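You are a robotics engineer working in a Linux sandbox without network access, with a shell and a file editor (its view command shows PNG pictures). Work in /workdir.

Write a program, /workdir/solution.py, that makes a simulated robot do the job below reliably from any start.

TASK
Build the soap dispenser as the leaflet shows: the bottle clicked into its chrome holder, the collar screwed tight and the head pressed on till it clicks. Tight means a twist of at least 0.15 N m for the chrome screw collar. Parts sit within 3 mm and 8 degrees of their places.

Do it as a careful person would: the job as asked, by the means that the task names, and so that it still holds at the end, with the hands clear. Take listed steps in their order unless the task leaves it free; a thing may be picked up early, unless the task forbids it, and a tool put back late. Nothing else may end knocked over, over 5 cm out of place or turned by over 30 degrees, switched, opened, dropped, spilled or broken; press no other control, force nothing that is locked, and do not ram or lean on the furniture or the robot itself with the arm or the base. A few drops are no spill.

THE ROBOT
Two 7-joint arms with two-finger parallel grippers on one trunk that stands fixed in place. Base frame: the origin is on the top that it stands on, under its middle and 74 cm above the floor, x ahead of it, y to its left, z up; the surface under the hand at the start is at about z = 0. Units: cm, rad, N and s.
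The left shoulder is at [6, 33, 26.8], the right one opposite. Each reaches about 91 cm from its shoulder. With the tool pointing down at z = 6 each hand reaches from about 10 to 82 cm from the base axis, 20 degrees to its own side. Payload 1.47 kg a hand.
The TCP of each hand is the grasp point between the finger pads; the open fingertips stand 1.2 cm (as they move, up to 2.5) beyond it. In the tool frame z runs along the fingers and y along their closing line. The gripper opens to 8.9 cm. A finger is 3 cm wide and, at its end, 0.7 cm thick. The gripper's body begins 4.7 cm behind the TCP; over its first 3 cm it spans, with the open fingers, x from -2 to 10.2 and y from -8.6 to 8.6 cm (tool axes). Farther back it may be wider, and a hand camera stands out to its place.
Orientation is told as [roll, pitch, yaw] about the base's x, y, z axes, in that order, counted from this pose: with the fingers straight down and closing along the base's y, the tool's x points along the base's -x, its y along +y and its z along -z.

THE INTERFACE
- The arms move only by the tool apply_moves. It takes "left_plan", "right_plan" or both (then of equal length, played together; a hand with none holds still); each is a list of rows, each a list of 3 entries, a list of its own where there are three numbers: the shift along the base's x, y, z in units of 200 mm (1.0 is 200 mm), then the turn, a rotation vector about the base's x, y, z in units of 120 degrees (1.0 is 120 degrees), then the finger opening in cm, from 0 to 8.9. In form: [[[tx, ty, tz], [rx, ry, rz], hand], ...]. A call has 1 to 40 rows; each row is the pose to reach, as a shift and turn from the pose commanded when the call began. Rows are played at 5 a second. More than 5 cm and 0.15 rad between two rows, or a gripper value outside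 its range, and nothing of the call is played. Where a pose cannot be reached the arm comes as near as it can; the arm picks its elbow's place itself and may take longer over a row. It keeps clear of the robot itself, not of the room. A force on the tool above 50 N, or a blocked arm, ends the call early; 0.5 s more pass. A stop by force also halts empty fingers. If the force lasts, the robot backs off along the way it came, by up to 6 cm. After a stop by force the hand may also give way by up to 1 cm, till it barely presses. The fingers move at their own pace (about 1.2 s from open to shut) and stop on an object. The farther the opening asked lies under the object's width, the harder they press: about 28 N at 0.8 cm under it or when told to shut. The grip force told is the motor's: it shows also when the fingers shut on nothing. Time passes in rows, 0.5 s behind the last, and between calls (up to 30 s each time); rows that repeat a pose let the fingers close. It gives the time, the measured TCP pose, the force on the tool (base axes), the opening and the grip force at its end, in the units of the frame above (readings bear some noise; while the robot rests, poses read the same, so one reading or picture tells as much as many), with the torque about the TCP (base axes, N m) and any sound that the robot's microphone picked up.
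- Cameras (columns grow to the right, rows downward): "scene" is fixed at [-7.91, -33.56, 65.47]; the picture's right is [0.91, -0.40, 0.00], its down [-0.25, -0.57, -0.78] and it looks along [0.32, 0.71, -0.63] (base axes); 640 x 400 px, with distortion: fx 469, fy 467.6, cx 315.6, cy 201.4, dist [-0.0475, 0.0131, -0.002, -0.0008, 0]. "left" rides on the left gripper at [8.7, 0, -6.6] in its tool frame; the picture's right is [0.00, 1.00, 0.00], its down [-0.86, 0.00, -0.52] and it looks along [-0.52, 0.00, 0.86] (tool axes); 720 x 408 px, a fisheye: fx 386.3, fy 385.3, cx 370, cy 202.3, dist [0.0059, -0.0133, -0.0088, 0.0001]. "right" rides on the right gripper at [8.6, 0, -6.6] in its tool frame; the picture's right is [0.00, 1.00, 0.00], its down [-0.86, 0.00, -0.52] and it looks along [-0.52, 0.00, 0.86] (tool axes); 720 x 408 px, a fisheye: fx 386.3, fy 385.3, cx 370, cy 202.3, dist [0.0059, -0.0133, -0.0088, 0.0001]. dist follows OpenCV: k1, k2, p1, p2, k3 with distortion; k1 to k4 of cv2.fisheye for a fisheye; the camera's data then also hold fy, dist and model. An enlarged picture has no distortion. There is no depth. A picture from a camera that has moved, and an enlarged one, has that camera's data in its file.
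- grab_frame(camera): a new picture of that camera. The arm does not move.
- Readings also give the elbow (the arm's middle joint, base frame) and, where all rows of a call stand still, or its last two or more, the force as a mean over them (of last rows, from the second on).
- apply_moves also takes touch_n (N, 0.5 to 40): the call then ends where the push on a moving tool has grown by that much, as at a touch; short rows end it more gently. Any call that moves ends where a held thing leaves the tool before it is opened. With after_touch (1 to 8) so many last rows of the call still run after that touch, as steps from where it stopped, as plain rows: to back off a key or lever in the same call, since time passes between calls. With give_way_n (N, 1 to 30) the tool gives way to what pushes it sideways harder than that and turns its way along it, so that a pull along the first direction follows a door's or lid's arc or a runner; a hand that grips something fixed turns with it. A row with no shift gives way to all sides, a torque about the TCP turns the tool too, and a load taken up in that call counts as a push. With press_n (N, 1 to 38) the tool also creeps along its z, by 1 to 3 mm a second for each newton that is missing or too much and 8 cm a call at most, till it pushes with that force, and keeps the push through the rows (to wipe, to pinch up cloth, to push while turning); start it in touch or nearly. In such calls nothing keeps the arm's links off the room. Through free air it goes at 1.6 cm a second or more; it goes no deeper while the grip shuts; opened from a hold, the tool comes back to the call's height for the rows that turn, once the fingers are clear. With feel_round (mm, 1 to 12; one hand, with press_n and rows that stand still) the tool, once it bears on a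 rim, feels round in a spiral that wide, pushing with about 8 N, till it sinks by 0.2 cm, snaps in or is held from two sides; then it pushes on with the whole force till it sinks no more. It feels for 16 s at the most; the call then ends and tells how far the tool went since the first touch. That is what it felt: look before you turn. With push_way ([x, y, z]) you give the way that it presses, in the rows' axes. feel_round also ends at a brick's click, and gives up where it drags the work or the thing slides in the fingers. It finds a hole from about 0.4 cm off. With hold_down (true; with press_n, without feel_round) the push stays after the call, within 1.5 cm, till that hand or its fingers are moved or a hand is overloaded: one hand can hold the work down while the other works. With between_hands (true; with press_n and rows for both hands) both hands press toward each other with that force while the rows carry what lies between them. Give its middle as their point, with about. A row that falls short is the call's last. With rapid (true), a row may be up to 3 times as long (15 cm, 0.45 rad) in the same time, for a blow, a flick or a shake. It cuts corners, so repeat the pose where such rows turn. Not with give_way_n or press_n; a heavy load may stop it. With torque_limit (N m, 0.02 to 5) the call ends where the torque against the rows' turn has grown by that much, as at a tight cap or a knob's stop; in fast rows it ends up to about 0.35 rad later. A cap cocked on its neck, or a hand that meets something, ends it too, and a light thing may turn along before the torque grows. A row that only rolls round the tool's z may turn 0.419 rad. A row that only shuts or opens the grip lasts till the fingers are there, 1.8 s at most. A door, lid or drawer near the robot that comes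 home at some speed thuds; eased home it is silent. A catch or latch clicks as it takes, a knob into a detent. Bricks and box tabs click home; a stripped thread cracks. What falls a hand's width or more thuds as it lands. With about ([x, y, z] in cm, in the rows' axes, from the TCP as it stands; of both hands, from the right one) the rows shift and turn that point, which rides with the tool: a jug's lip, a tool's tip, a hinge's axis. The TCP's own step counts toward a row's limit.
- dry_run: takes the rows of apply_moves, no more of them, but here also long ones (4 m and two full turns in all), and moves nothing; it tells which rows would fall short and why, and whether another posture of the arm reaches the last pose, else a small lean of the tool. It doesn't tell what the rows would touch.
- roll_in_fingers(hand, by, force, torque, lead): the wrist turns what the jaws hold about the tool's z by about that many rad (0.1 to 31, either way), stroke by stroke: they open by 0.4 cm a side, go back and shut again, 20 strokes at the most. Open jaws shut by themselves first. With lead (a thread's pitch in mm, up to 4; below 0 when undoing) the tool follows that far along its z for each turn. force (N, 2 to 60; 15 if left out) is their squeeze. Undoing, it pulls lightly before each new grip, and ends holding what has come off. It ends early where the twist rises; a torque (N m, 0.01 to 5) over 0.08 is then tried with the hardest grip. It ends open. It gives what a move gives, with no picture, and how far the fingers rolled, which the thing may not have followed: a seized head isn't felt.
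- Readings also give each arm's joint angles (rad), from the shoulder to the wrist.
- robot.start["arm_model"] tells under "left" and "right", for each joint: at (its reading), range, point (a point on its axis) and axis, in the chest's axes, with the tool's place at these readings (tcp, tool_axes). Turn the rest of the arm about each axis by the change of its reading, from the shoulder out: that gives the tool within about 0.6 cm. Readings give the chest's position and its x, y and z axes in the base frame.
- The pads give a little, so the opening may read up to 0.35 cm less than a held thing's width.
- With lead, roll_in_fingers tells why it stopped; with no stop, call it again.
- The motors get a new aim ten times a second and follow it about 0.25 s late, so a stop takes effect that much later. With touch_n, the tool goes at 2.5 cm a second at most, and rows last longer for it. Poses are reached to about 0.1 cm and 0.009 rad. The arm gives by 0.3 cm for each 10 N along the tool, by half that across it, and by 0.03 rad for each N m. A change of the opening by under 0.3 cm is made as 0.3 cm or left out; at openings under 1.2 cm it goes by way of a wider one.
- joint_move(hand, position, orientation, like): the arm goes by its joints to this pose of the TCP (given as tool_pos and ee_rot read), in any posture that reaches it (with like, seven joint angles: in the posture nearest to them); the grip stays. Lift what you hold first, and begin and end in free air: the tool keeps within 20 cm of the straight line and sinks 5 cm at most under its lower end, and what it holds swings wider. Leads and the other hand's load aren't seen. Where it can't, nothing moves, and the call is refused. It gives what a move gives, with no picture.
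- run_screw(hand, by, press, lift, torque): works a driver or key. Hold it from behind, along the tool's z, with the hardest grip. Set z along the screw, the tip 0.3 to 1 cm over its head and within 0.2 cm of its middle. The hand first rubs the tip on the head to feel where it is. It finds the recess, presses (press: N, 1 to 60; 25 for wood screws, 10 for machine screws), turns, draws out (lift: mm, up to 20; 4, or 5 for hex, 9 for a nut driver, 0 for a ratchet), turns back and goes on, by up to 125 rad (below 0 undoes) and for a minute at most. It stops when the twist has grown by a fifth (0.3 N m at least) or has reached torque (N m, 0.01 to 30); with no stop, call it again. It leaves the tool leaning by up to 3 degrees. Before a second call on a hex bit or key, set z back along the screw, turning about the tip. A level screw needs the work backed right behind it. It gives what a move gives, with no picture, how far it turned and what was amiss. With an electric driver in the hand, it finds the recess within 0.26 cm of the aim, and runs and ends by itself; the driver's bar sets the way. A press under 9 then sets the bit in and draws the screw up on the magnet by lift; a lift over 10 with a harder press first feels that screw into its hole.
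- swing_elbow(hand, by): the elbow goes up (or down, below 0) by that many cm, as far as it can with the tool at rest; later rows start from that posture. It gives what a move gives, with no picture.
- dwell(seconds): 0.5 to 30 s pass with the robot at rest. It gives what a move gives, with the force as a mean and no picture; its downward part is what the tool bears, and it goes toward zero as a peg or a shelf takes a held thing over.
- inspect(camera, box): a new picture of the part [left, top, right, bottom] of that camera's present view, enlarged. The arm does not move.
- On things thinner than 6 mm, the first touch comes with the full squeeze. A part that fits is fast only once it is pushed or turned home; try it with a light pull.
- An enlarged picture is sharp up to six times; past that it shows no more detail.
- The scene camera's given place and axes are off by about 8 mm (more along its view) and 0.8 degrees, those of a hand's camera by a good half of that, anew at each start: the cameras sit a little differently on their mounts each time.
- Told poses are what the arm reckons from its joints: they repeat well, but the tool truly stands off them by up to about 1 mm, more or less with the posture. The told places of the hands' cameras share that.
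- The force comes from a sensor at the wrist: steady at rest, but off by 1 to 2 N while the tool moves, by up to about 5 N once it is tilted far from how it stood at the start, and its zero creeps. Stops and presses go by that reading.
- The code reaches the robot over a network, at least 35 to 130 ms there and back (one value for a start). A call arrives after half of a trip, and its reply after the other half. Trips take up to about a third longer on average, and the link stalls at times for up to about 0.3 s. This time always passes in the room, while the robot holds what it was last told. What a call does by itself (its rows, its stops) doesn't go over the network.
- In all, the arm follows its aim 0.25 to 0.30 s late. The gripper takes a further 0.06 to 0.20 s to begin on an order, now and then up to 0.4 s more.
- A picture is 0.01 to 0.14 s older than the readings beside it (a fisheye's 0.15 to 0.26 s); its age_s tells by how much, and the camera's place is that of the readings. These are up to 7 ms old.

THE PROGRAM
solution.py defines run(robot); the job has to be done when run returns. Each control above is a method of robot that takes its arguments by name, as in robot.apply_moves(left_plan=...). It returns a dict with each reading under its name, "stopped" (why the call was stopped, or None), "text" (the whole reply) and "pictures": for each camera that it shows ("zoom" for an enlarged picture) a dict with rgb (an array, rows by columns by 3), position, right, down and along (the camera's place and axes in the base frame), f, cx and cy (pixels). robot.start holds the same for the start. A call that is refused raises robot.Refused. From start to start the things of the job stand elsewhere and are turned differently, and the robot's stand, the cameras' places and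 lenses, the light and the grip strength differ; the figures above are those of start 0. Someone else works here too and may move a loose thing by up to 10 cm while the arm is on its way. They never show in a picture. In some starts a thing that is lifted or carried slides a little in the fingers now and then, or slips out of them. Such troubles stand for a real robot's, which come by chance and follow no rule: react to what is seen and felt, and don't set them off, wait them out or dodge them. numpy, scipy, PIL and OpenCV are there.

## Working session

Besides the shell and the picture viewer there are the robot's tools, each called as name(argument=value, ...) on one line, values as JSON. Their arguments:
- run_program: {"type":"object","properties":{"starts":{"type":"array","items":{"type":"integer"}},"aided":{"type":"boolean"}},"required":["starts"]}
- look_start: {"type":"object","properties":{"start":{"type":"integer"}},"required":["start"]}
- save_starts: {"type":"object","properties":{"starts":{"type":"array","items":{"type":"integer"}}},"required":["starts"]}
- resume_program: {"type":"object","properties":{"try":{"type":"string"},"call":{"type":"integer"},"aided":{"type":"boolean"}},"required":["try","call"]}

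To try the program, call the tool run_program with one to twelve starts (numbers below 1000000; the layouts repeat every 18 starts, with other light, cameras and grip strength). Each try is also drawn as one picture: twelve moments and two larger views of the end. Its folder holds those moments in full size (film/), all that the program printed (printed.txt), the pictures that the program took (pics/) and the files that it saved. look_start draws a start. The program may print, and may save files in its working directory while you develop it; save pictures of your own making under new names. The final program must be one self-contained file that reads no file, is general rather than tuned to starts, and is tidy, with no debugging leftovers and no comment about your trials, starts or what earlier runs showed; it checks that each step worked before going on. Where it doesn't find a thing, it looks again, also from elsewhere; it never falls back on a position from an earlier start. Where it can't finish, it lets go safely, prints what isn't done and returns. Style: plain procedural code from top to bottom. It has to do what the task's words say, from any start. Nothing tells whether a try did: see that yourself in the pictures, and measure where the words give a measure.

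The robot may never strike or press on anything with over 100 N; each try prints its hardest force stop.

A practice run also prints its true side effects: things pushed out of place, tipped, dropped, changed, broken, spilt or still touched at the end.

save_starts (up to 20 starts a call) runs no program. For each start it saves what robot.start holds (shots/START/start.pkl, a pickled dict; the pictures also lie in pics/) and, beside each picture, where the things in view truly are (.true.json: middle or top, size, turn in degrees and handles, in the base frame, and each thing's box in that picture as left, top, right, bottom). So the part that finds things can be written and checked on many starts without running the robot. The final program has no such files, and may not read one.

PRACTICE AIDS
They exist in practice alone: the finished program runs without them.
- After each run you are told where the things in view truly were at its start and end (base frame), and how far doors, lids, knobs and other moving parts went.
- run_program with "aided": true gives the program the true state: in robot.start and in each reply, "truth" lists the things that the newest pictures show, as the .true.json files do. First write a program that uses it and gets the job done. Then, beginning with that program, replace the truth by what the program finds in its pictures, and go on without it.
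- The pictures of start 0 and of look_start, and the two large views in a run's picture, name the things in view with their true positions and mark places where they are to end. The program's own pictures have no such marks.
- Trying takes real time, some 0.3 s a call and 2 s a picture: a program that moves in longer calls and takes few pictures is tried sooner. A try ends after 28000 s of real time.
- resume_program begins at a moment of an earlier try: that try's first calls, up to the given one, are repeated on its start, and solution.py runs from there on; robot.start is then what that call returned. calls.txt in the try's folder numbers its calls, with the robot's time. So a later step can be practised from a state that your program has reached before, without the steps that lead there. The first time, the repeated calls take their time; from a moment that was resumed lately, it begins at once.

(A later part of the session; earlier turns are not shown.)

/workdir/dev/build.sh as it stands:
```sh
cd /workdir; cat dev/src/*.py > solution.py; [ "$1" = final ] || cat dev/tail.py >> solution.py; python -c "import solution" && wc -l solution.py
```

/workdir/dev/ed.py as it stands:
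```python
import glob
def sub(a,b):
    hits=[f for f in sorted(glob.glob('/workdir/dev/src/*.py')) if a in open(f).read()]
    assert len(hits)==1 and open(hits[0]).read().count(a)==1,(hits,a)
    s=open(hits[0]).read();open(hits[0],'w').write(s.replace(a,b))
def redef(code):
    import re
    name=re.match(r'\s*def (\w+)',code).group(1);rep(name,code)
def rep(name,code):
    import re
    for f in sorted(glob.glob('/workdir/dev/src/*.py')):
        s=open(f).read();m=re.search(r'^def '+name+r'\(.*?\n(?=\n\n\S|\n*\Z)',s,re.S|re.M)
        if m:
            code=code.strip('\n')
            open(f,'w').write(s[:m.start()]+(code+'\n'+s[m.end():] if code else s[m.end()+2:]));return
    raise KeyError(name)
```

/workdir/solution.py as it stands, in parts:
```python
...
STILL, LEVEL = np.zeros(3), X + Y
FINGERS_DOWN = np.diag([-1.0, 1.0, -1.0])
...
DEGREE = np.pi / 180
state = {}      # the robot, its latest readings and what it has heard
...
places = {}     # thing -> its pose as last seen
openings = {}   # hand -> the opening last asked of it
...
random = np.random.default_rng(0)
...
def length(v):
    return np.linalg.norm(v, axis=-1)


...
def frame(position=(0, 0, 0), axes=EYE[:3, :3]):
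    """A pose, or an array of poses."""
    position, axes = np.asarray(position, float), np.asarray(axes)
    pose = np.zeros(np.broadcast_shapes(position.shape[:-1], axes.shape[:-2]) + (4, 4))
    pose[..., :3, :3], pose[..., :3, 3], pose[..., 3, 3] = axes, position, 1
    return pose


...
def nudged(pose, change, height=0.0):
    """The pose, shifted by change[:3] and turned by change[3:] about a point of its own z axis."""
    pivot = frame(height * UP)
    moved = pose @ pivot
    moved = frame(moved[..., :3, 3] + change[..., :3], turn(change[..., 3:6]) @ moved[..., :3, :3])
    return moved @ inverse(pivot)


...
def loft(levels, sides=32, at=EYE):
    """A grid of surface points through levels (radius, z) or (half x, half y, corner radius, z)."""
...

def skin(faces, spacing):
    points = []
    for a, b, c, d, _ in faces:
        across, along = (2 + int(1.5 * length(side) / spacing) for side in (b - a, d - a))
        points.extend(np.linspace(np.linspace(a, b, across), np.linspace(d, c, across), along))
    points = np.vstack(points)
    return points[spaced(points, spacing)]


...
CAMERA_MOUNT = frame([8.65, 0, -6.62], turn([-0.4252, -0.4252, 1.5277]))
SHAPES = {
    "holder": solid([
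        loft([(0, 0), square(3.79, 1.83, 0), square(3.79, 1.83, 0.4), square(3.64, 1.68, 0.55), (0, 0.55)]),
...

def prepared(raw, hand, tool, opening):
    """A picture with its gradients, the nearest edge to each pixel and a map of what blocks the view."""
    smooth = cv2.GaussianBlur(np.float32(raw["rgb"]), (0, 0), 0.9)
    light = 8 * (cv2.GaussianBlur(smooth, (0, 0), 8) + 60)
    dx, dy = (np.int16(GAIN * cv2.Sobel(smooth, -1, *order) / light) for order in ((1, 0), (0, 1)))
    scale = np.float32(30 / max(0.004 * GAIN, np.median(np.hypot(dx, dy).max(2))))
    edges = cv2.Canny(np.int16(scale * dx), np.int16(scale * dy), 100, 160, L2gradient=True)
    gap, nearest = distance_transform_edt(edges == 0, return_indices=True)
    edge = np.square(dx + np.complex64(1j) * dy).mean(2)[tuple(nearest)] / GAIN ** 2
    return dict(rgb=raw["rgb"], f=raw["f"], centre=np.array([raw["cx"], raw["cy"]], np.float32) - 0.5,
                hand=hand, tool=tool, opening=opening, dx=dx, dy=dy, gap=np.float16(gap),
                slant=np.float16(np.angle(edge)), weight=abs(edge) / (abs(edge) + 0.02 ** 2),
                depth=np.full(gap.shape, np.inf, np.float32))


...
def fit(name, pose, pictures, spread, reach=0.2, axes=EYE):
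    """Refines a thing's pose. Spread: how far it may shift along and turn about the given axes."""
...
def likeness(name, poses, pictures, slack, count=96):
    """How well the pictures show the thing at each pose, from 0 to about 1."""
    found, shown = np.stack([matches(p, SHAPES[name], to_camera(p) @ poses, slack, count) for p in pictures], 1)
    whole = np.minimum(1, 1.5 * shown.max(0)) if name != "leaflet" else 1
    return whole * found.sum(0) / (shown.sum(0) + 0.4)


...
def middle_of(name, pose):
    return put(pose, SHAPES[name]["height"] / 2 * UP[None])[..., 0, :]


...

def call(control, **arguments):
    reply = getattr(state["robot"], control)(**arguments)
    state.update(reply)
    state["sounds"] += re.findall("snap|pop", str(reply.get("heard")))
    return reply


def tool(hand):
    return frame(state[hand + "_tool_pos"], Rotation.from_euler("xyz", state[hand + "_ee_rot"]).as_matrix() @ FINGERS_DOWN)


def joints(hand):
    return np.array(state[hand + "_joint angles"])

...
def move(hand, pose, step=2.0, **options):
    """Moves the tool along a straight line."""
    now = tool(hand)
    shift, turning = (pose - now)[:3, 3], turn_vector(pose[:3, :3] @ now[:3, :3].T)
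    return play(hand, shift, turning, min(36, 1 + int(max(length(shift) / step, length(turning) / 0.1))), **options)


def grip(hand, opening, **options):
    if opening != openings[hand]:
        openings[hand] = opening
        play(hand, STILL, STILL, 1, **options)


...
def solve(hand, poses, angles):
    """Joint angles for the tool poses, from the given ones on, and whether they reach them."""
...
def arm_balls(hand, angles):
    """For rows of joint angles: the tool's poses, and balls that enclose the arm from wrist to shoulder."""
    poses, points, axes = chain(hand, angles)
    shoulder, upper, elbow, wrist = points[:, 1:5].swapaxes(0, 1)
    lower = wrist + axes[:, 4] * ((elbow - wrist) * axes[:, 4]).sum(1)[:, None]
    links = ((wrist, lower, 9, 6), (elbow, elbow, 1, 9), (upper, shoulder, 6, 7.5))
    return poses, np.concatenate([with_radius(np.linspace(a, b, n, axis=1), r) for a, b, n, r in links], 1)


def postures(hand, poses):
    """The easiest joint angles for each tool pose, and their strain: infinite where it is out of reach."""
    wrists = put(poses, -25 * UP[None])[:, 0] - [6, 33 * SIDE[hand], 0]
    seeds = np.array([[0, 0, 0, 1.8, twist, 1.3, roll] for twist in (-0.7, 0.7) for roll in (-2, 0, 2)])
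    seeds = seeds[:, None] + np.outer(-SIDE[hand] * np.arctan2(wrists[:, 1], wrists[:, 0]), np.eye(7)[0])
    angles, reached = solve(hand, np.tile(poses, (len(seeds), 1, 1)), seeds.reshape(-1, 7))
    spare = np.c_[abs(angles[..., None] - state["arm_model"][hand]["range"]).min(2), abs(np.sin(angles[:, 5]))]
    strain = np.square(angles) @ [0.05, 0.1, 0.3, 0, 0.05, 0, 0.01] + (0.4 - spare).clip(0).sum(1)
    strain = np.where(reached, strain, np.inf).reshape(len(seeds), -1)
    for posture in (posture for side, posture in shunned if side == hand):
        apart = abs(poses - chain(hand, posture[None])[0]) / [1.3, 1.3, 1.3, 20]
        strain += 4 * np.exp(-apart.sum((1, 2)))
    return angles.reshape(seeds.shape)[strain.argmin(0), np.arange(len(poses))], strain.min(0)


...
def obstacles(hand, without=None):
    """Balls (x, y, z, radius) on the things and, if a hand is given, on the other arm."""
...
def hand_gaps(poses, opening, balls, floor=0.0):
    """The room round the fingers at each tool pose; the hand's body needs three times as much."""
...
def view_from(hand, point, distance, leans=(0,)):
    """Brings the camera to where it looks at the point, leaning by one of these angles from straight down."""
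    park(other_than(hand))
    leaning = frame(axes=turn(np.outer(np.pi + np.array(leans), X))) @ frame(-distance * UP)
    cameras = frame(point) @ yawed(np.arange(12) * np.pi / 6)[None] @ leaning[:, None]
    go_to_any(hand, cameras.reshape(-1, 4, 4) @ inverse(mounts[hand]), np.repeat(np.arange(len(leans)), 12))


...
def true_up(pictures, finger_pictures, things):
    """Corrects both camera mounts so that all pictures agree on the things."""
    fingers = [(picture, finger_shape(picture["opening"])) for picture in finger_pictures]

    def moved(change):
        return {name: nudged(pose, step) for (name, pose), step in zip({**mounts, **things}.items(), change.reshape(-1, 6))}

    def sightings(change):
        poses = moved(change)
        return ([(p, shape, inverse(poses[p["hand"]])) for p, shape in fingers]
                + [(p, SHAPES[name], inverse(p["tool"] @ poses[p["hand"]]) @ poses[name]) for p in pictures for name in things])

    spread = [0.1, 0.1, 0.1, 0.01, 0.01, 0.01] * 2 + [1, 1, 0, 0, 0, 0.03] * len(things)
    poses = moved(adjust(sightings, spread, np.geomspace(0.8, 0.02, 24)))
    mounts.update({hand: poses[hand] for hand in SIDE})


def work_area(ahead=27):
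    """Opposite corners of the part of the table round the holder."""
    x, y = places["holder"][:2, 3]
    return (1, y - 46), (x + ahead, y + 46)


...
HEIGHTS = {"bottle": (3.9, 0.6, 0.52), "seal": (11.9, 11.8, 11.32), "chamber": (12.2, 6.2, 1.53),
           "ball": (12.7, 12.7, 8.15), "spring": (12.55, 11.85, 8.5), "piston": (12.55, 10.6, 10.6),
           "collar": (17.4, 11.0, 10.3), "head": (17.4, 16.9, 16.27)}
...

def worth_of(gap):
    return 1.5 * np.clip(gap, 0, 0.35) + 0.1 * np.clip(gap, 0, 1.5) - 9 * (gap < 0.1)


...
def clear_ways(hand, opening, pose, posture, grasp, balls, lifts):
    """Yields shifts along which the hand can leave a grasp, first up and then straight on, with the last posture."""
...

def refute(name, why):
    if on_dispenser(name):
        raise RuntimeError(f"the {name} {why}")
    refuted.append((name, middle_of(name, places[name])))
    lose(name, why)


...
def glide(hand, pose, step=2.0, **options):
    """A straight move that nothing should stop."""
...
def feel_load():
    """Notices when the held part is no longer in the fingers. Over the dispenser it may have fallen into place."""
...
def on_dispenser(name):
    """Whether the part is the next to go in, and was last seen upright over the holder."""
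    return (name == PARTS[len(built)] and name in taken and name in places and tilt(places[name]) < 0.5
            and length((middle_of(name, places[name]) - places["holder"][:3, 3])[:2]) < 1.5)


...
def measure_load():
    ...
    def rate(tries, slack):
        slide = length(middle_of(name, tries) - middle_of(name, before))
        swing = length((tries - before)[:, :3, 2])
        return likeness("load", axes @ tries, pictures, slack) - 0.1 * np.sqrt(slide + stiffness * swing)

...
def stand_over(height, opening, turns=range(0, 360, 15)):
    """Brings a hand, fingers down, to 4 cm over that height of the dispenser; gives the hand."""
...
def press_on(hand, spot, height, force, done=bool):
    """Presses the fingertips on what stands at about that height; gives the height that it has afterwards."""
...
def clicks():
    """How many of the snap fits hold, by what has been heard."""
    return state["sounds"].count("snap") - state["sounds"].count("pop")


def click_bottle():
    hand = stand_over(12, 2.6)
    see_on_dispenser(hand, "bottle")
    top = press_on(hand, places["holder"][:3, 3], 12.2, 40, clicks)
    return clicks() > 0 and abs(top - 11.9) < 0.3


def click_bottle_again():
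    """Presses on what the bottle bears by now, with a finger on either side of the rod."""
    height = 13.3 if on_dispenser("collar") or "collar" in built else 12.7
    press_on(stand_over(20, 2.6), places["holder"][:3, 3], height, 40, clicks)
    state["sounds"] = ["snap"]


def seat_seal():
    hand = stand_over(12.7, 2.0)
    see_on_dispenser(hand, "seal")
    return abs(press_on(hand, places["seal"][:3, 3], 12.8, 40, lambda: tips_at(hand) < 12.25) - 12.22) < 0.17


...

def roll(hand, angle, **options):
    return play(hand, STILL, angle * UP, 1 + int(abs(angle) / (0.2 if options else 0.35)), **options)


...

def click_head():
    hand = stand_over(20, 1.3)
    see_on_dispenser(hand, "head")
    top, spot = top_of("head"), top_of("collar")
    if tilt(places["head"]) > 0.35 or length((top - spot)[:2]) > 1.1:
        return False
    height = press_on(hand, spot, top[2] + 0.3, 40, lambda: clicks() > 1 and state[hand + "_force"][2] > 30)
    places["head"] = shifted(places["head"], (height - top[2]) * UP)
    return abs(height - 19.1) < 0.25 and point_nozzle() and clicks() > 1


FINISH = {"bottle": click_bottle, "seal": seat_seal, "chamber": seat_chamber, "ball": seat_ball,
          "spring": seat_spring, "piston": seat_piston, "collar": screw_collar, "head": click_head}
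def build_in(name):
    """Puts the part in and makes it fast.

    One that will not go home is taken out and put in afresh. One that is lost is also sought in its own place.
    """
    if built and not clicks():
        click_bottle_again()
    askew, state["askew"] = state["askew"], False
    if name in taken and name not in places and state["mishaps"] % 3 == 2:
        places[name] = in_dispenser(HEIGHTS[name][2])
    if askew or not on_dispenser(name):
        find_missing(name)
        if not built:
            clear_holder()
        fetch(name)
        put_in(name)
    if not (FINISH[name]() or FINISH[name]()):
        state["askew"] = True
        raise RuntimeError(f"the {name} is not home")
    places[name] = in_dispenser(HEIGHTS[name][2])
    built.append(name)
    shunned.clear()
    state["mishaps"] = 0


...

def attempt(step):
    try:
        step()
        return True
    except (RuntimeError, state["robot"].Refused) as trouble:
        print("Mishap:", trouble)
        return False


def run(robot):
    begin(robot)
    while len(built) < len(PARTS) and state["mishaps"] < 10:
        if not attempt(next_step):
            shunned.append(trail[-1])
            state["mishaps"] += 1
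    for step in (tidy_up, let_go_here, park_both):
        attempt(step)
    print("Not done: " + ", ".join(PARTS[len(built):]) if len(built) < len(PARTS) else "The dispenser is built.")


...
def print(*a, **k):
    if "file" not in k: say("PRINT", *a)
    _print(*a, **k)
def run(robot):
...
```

```bash
cd /workdir && cat dev/src/d_search.py; grep -ho "HEARD .*" runs/04[0-5]_start*/log.txt | sort | uniq -c; for f in runs/04[3-5]_start*/log.txt; do grep turn_on $f | tail -1 | grep -o "Mz [-0-9.]*" | tr '\n' ' '; done
```

```text
# ---------------------------------------------------------------- finding things

PARTS = ("bottle", "seal", "chamber", "ball", "spring", "piston", "collar", "head")
ROUND = ("seal", "chamber", "ball", "spring", "piston", "collar")
ON_BOARD = {"ball": frame([-7.0, -2.4, 1.9]), "piston": frame([-4.2, 2.2, 0.8])}

# thing -> the tilts, in degrees, at which it may come to rest; the plainest things first
RESTS = {"holder": (0,), "leaflet": (0,), "board": (0,), "seal": (0, 180), "collar": (0, 90, 150),
         "chamber": (83, 66, 180), "head": (0, 180, 74, -74), "bottle": (90, 0), "piston": (94,),
         "spring": (0, 90), "ball": (0,)}
USUAL_SCORE = {"holder": 0.42, "leaflet": 0.48, "board": 0.46, "seal": 0.6, "collar": 0.44, "chamber": 0.5,
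               "head": 0.44, "bottle": 0.26, "piston": 0.45, "spring": 0.38, "ball": 0.3}


def middle_of(name, pose):
    return put(pose, SHAPES[name]["height"] / 2 * UP[None])[..., 0, :]


def resting(name, degrees):
    """The thing's pose at that tilt on the table, with its middle over the origin. The head rolls onto its nozzle."""
    pose = frame(axes=turn(degrees * DEGREE * Y)) @ yawed((name == "head") * 0.2 * np.sin(degrees * DEGREE))
    points = put(pose, SHAPES[name]["points"])
    return shifted(pose, -points.min(0) - np.ptp(points, axis=0) * [0.5, 0.5, 0])


def floor_under(spots):
    """The height of the table, the board or the holder's tray at these spots."""
    height = np.zeros(len(spots))
    for name, half, top in (("board", (9.5, 4.5), 0.8), ("holder", (3.7, 3.7), 0.55)):
        if name in places:
            height[(abs(put(inverse(places[name]), spots)[:, :2]) < half).all(1)] = top
    return height


def floor_under_ends(name, pose):
    return floor_under(put(pose, np.outer([0, SHAPES[name]["height"]], UP)))


def lies_free(name, pose):
    """Whether the thing has one level floor under it, and is too far from all others to lean on them."""
    if name not in PARTS or name in ON_BOARD and name not in taken:
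        return True
    own = put(pose, SHAPES[name]["skin"])
    others = np.vstack([put(places[other], SHAPES[other]["skin"]) for other in places if other != name])
    others = others[(others[:, 2] > own[:, 2].min() + 0.3) & (others[:, 2] < own[:, 2].max())]
    gap = cKDTree(own[:, :2]).query(others[:, :2], distance_upper_bound=1)[0].min(initial=1)
    return gap > 0.3 and np.ptp(floor_under_ends(name, pose)) == 0


def neck_shown(pose, pictures):
    """The share of the bottle's neck that is thick with edges: its thread tells it from the bottom."""
    neck, busy, seen = SHAPES["bottle"]["skin"], 0.0, 0.1
    neck = put(pose, neck[neck[:, 2] > 9.2] * [0.7, 0.7, 1])
    for picture in pictures:
        points = put(to_camera(picture), neck)
        row, column, shown = in_view(picture, points)
        near = picture["gap"][row, column] * points[:, 2] < 0.3 * picture["f"]
        busy, seen = busy + np.mean(shown * near * picture["weight"][row, column]), seen + shown.mean()
    return busy / seen


def polished(name, pose, pictures, shift, angle):
    """A rough pose made exact, after its score. Height and tilt change only where the thing has something to lean on."""
    def rate(tries, slack):
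        return likeness(name, tries, pictures, slack)

    results = []
    for leaning in (0, 1):
        spread = [shift, shift, 0.5 * leaning, 0.1 * leaning, 0.1 * leaning, angle]
        pose = fit(name, climb(rate, pose, spread, 1.2 * shift, SHAPES[name]["height"] / 2), pictures, spread)
        sunk = floor_under_ends(name, pose).min() - put(pose, SHAPES[name]["skin"])[:, 2].min()
        free = lies_free(name, pose)
        doubt = 0.3 * max(0, sunk - 0.1) + leaning * (0.15 if free else 0.03)
        if name == "bottle":
            doubt += 0.3 * (0.6 - neck_shown(pose, pictures))
        results.append((rate(pose[None], 0.08)[0] - doubt, pose))
        if free:
            break
    return max(results, key=lambda result: result[0])


def guesses(name, degrees, pictures, low, high):
    """Scores and poses of the thing at one tilt, from a search over its turns and an area of the table."""
    rest = resting(name, degrees)
    size = length(put(rest, SHAPES[name]["points"])[:, :2]).max()
    step = 0.25 + 0.07 * size
    spots = np.mgrid[low[0]:high[0]:step, low[1]:high[1]:step, 0:1].reshape(3, -1).T
    spots[:, 2] = floor_under(spots)
    busy = np.full(len(spots), 100 * (name == "leaflet"))
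    for picture in pictures:
        points = put(to_camera(picture), spots + 1.5 * UP)
        row, column, shown = in_view(picture, points)
        busy += shown * np.where(picture["gap"][row, column] * points[:, 2] < min(size, 4) * picture["f"], 1, -2)
    spots = spots[(busy > 0) & (cdist(spots, [[0, 0, 0], [6, 33, 0], [6, -33, 0]]).min(1) > 6)]
    turns = np.arange(0, np.pi if name == "holder" else 2 * np.pi, 1.7 * step / size)
    if name in ROUND and degrees % 180 == 0:
        turns = turns[:1]
    if name == "leaflet":
        turns = turns[np.sin(turns) < -0.8]
    turned = yawed(turns) @ rest
    rough = np.array([likeness(name, shifted(one, spots), pictures, step, 24) for one in turned])
    which, where = np.unravel_index(np.argsort(-rough, axis=None)[:3000], rough.shape)
    poses = shifted(turned[which], spots[where])
    scores = likeness(name, poses, pictures, step)
    found = []
    while len(found) < 8 and scores.max(initial=0) > 0.1:
        best = scores.argmax()
        found.append(polished(name, poses[best], pictures, step, step / size))
        if name == "bottle" and degrees:
            found.append(polished(name, found[-1][1] @ frame(8.6 * UP, FINGERS_DOWN), pictures, step, step / size))
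        alike = np.cos(turns[which] - turns[which[best]]) > 0.5
        scores[alike & (length(spots[where] - spots[where[best]]) < 0.8 + size / 4)] = 0
    return found


def cover_thing(pictures, name):
    """Marks what a known thing hides, and its edges as explained."""
    for picture in pictures:
        pose, shape = to_camera(picture) @ places[name], SHAPES[name]
        points = put(pose, shape["points"][visible_edges(shape, inverse(pose)[:3, 3])])
        for spot in pixels(picture, points[in_view(picture, points)[2]]):
            cv2.circle(picture["weight"], np.int32(spot).tolist(), 4 if name in PARTS else 5, 0.25, -1)
        nearness, rim = (0.3, 15) if name == "leaflet" else (1, 1)
        cover(picture, nearness * put(pose, shape["faces"]), rim)


def cover_others(pictures, name):
    for other in places:
        if other not in (name, held.get("name")):
            cover_thing(pictures, other)


def find_bags(pictures):
    """Balls that enclose the large, strongly coloured things other than the board."""
    spots = np.mgrid[-9:70:2, -85:85:2, 0:1].reshape(3, -1).T * 1.0
    votes = np.zeros(len(spots))
    for picture in pictures:
        shade = np.log(cv2.blur(np.float32(picture["rgb"]), (5, 5)) + 10)
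        coloured = np.uint8(np.ptp(shade - np.median(shade[picture["gap"] > 20], axis=0), axis=2) > 0.55)
        for operation, width in ((cv2.MORPH_OPEN, 15), (cv2.MORPH_CLOSE, 61), (cv2.MORPH_OPEN, 61)):
            coloured = cv2.morphologyEx(coloured, operation, np.ones((width, width), np.uint8))
        row, column, shown = in_view(picture, put(to_camera(picture), spots + 7 * UP))
        shown &= np.isinf(picture["depth"][row, column])
        votes += shown * (coloured[row, column] - 0.45)
    if "board" in places:
        votes *= length(spots - places["board"][:3, 3]) > 15
    return np.array([(x, y, z, 2.8) for x, y, _ in spots[votes > 0] for z in (2, 6.5, 11)]).reshape(-1, 4)


    134 HEARD pop
    259 HEARD snap
      3 HEARD thud
Mz 0.32 Mz 0.33 Mz 0.38 Mz 0.36 Mz 0.3 Mz 0.33 Mz 0.41 Mz 0.32 Mz 0.33 Mz 0.29 Mz 0.46 Mz 0.33 Mz 0.39 Mz 0.32 Mz 0.29 Mz 0.44 Mz 0.3 Mz 0.33 Mz 0.4 Mz 0.34 Mz 0.49 Mz 0.67 Mz 0.6 Mz 0.43 Mz 0.33 Mz 0.32 Mz 0.46 Mz 0.33 Mz 0.33 Mz 0.38 Mz 0.29 Mz 0.32 
```

```bash
cd /workdir && bash dev/build.sh final && cp solution.py /tmp/before_tidy.py && awk 'length>120 {print FILENAME":"FNR": "$0}' dev/src/*.py | sed 's/dev.src.//' ; cat > /tmp/lint.py <<'EOF'
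import ast,re,collections,builtins
src=open('/workdir/solution.py').read();t=ast.parse(src)
names=collections.Counter(n.id for n in ast.walk(t) if isinstance(n,ast.Name) and isinstance(n.ctx,ast.Load))
top=set()
for n in t.body:
    if isinstance(n,ast.FunctionDef):
        if n.name in top: print('dup',n.name)
        top.add(n.name)
    elif isinstance(n,ast.Assign):
        top|={x.id for x in ast.walk(n) if isinstance(x,ast.Name) and isinstance(x.ctx,ast.Store)}
    elif isinstance(n,(ast.Import,ast.ImportFrom)): top|={(a.asname or a.name) for a in n.names}
print('unused',[n for n in top if not names[n]])
calls=collections.defaultdict(list)
for n in ast.walk(t):
    if isinstance(n,ast.Call) and isinstance(n.func,ast.Name): calls[n.func.id].append(n)
for f in t.body:
    if not isinstance(f,ast.FunctionDef): continue
    st={x.id for x in ast.walk(f) if isinstance(x,ast.Name) and isinstance(x.ctx,ast.Store)}|{a.arg for a in ast.walk(f) if isinstance(a,ast.arg)}|{x.name for x in ast.walk(f) if isinstance(x,(ast.FunctionDef,ast.ExceptHandler)) and x is not f}
    ld={x.id for x in ast.walk(f) if isinstance(x,ast.Name) and isinstance(x.ctx,ast.Load)}
    if st-ld-{'_',None}: print(f.name,'unused local',st-ld-{'_',None})
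    if ld-st-top-set(dir(builtins)): print(f.name,'UNDEFINED',ld-st-top-set(dir(builtins)))
    sh=st&{x.name for x in t.body if isinstance(x,ast.FunctionDef)}
    if sh: print(f.name,'shadows',sh)
    a=f.args.args;nd=len(f.args.defaults)
    for i,p in list(enumerate(a))[len(a)-nd:]:
        if not any(len(c.args)>i or any(k.arg==p.arg for k in c.keywords) for c in calls[f.name]): print(f.name,'option never given',p.arg)
    if f.args.kwarg and not any(any(k.arg not in [x.arg for x in a] for k in c.keywords) for c in calls[f.name]): print(f.name,'** unused')
print([f.name for f in t.body if isinstance(f,ast.FunctionDef) and not ast.get_docstring(f)])
EOF
python /tmp/lint.py
```

```text
2087 solution.py
d_search.py:63:     """A rough pose made exact, after its score. Height and tilt change only where the thing has something to lean on."""
e_arm.py:11:     return frame(state[hand + "_tool_pos"], Rotation.from_euler("xyz", state[hand + "_ee_rot"]).as_matrix() @ FINGERS_DOWN)
e_arm.py:81:         step = freedom * (slope @ np.linalg.solve(slope.swapaxes(1, 2) @ slope + 0.002 * np.eye(6), miss[..., None]))[..., 0]
f_scene.py:39:         return {name: nudged(pose, step) for (name, pose), step in zip({**mounts, **things}.items(), change.reshape(-1, 6))}
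f_scene.py:44:                 + [(p, SHAPES[name], inverse(p["tool"] @ poses[p["hand"]]) @ poses[name]) for p in pictures for name in things])
f_scene.py:99:             view_from(hand, np.array([x, y * side, 0]) + (not first) * random.uniform(-4, 4, 3) * [1, 1, 0], 52, (0, 0.2))
g_plan.py:27:         pose = frame(middle_of(name, pose) - axis * SHAPES[name]["height"] / 2, np.c_[np.cross(level, axis), level, axis])
g_plan.py:154:         out = next((shifts for shifts, _ in clear_ways(*setting, [0, 0.7]) if comes_free(name, shifts, balls[hand])), None)
h_handle.py:141:     if change[:3, 3].max() > 1.5 or change[:3, :3].max() > 0.2 or hand_gaps(path, opening, obstacles(hand, name)).min() < 0.04:
h_handle.py:248:     pose = fit(name, tries[likeness(name, tries, pictures, 0.2).argmax()], pictures, [0.2, 0.03, 0.2, 0, 0.1, 0], 0.2, axes)
i_steps.py:232:     ball = fit("ball", frame([*middle_of("chamber", pose)[:2], HEIGHTS["ball"][2]]), [picture], [0.1] * 3 + [0] * 3, 0.1)
unused ['run']
block option never given at
prepared shadows {'tool'}
play option never given rest
grip ** unused
arm_balls shadows {'lower'}
postures shadows {'roll'}
glide ** unused
measure_load shadows {'swing', 'slide'}
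['turn', 'turn_vector', 'length', 'unit', 'inverse', 'put', 'shifted', 'yawed', 'tilt', 'square', 'post', 'block', 'skin', 'finger_shape', 'to_camera', 'pixels', 'cover_hand', 'middle_of', 'floor_under_ends', 'cover_others', 'call', 'tool', 'joints', 'other_than', 'grip', 'with_radius', 'parking', 'worth_of', 'entry_poses', 'size_of', 'refit_neighbours', 'loose_parts', 'refute', 'park_both', 'nearest_to', 'load_picture', 'let_go', 'blocks_holder', 'height_of', 'tips_at', 'top_of', 'click_bottle', 'seat_seal', 'seat_ball', 'roll', 'roll_to', 'click_head', 'begin', 'raise_hands', 'next_step', 'attempt', 'run']
```

```bash
cd /workdir && cat > /tmp/e7.py <<'EOF'
exec(open('/workdir/dev/ed.py').read())
sub('''"""A rough pose made exact, after its score. Height and tilt change only where the thing has something to lean on."""''',
    '''"""The score and exact pose for a rough one. Height and tilt change only where there is something to lean on."""''')
redef('''
def tool(hand):
    """The tool's pose at the latest reading."""
    turned = Rotation.from_euler("xyz", state[hand + "_ee_rot"]).as_matrix()
    return frame(state[hand + "_tool_pos"], turned @ FINGERS_DOWN)
''')
sub('''        step = freedom * (slope @ np.linalg.solve(slope.swapaxes(1, 2) @ slope + 0.002 * np.eye(6), miss[..., None]))[..., 0]
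''','''        damped = slope.swapaxes(1, 2) @ slope + 0.002 * np.eye(6)
        step = freedom * (slope @ np.linalg.solve(damped, miss[..., None]))[..., 0]
''')
sub('''    def moved(change):
        return {name: nudged(pose, step) for (name, pose), step in zip({**mounts, **things}.items(), change.reshape(-1, 6))}
''','''    rough = {**mounts, **things}

    def moved(change):
        return {name: nudged(rough[name], step) for name, step in zip(rough, change.reshape(-1, 6))}
''')
sub('''for picture in finger_pictures]

    rough =''','''for picture in finger_pictures]
    rough =''')
sub('''@ poses[name]) for p in pictures for name in things])''','''@ poses[name])
                   for p in pictures for name in things])''')
sub('''            view_from(hand, np.array([x, y * side, 0]) + (not first) * random.uniform(-4, 4, 3) * [1, 1, 0], 52, (0, 0.2))
''','''            spot = [x, y * side, 0] + (not first) * random.uniform(-4, 4, 3) * LEVEL
            view_from(hand, spot, 52, (0, 0.2))
''')
sub('''        pose = frame(middle_of(name, pose) - axis * SHAPES[name]["height"] / 2, np.c_[np.cross(level, axis), level, axis])
''','''        foot = middle_of(name, pose) - axis * SHAPES[name]["height"] / 2
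        pose = frame(foot, np.c_[np.cross(level, axis), level, axis])
''')
sub('''clear_ways(*setting, [0, 0.7]) if comes_free''','''clear_ways(*setting, [0, 0.7])
                    if comes_free''')
sub('''    if change[:3, 3].max() > 1.5 or change[:3, :3].max() > 0.2 or hand_gaps(path, opening, obstacles(hand, name)).min() < 0.04:
''','''    room = hand_gaps(path, opening, obstacles(hand, name)).min()
    if change[:3, 3].max() > 1.5 or change[:3, :3].max() > 0.2 or room < 0.04:
''')
sub('''    pose = fit(name, tries[likeness(name, tries, pictures, 0.2).argmax()], pictures, [0.2, 0.03, 0.2, 0, 0.1, 0], 0.2, axes)
''','''    pose = tries[likeness(name, tries, pictures, 0.2).argmax()]
    pose = fit(name, pose, pictures, [0.2, 0.03, 0.2, 0, 0.1, 0], 0.2, axes)
''')
sub('''    ball = fit("ball", frame([*middle_of("chamber", pose)[:2], HEIGHTS["ball"][2]]), [picture], [0.1] * 3 + [0] * 3, 0.1)
''','''    ball = frame([*middle_of("chamber", pose)[:2], HEIGHTS["ball"][2]])
    ball = fit("ball", ball, [picture], [0.1, 0.1, 0.1, 0, 0, 0], 0.1)
''')
redef('''
def block(low, high):
    x, y, z = (np.array(high) - low) / 2
    return loft([(0, -z), (x, y, 0, -z), (x, y, 0, z), (0, z)], 4, frame(np.add(low, high) / 2))
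''')
sub('def prepared(raw, hand, tool, opening)','def prepared(raw, hand, pose, opening)')
sub('hand=hand, tool=tool,','hand=hand, tool=pose,')
redef('''
def play(hand, shift, turning, count, **options):
    """Plays so many even rows to a shift and turn; tells why they ended early, if they did."""
    rows = [[(share * shift / 20).tolist(), (share * turning / (120 * DEGREE)).tolist(), float(openings[hand])]
            for share in np.arange(1, count + 1) / count]
    return call("apply_moves", **{hand + "_plan": rows}, **options)["stopped"]
''')
redef('''
def grip(hand, opening):
    if opening != openings[hand]:
        openings[hand] = opening
        play(hand, STILL, STILL, 1)
''')
rep('glide','')
sub('''def grip(hand''','''def glide(hand, pose, step=2.0):
    """A straight move that nothing should stop."""
    stopped = move(hand, pose, step)
    if stopped and not held and "left the tool" in stopped:
        stopped = move(hand, pose, step)
    feel_load()
    if stopped:
        raise RuntimeError(stopped)


def grip(hand''')
sub('''    lower = wrist + axes[:, 4]''','''    forearm = wrist + axes[:, 4]''')
sub('((wrist, lower, 9, 6)','((wrist, forearm, 9, 6)')
sub('twist, 1.3, roll] for twist in (-0.7, 0.7) for roll in','twist, 1.3, spin] for twist in (-0.7, 0.7) for spin in')
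sub('''        slide = length(middle_of''','''        slid = length(middle_of''')
sub('''        swing = length((tries''','''        swung = length((tries''')
sub('np.sqrt(slide + stiffness * swing)','np.sqrt(slid + stiffness * swung)')
sub('''def call(control, **arguments):
''','''def call(control, **arguments):
    """Works a control, and notes its readings and any snap fit that was heard to take or to come undone."""
''')
sub('''def refute(name, why):
''','''def refute(name, why):
    """Notes that the part is not where it was thought to lie."""
''')
sub('''def click_bottle():
''','''def click_bottle():
    """Presses on the bottle's neck till the holder's catch clicks."""
''')
sub('''def seat_seal():
''','''def seat_seal():
    """Presses the seal into the neck till its rim is felt at the right height."""
''')
sub('''def click_head():
''','''def click_head():
    """Presses the head firmly onto the rod, and checks its click, its height and its nozzle."""
''')
sub('''def roll(hand, angle, **options):
''','''def roll(hand, angle, **options):
    """Turns the tool about the vertical, more slowly where it is to feel its way."""
''')
sub('''def worth_of(gap):
''','''def worth_of(gap):
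    """What so much room round the fingers adds to a grasp's merit."""
''')
sub('''def skin(faces, spacing):
''','''def skin(faces, spacing):
    """Points spread evenly over the faces."""
''')
sub('''SHAPES = {
''','''
# each thing upright, with its lowest point at z = 0; the stand is the robot's own
SHAPES = {
''')
sub('''USUAL_SCORE = {''','''
# thing -> the likeness that it has when in plain view
USUAL_SCORE = {''')
sub('''FINISH = {''','''# part -> the step that makes it fast and tells whether it is home
FINISH = {''')
sub('''    x, y = places["holder"][:2, 3]
    state["room"] = np.array([[-50, y - 86], [x + 42, y + 95]])
''','''    x, y = places["holder"][:2, 3]
    state["room"] = np.array([[-50, y - 86], [x + 42, y + 95]])    # the walls round the bolted holder
''')
redef('''
def click_bottle_again():
    """Presses a bottle that has left its catch home again, with a finger on either side of the rod."""
    if press_on(stand_over(20, 2.6), places["holder"][:3, 3], 13.0, 40, clicks) > 13.1:
        raise RuntimeError("the bottle does not go back into its catch")
    state["sounds"] = ["snap"]
''')
sub('''    if built and not clicks():
''','''    if built and not clicks() and not on_dispenser(name):
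''')
redef('''
def attempt(step):
    """Does a step and tells whether it went well; if not, says what went wrong."""
    try:
        step()
        return True
    except Exception as trouble:
        print("Mishap:", trouble)
        return False
''')
sub('''def run(robot):
''','''def run(robot):
    """Builds the parts in, one after another. A step that goes wrong is taken up again, ten times at the most."""
''')
EOF
python /tmp/e7.py && bash dev/build.sh final && python /tmp/lint.py; awk 'length>120' solution.py; python - <<'EOF'
import re
s=open('/workdir/solution.py').read()
print([s[:m.start()].count('\n') for m in re.finditer(r'\n{4,}',s)], [s[:m.start()].count('\n') for m in re.finditer(r'[^\n]\n\ndef ',s) if '# ---' not in s[m.start()-120:m.start()]], [i for i,l in enumerate(s.split('\n')) if l!=l.rstrip()])
EOF
grep -n -i "start [0-9]\|trial\|debug\|truth\|earlier run\|open(" solution.py
```

```text
2113 solution.py
unused ['run']
['turn', 'turn_vector', 'length', 'unit', 'inverse', 'put', 'shifted', 'yawed', 'tilt', 'square', 'post', 'block', 'finger_shape', 'to_camera', 'pixels', 'cover_hand', 'middle_of', 'floor_under_ends', 'cover_others', 'joints', 'other_than', 'grip', 'with_radius', 'parking', 'entry_poses', 'size_of', 'refit_neighbours', 'loose_parts', 'park_both', 'nearest_to', 'load_picture', 'let_go', 'blocks_holder', 'height_of', 'tips_at', 'top_of', 'seat_ball', 'roll_to', 'begin', 'raise_hands', 'next_step']
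[] [] []
```

```bash
cd /workdir && bash dev/build.sh
```

```text
2199 solution.py
```

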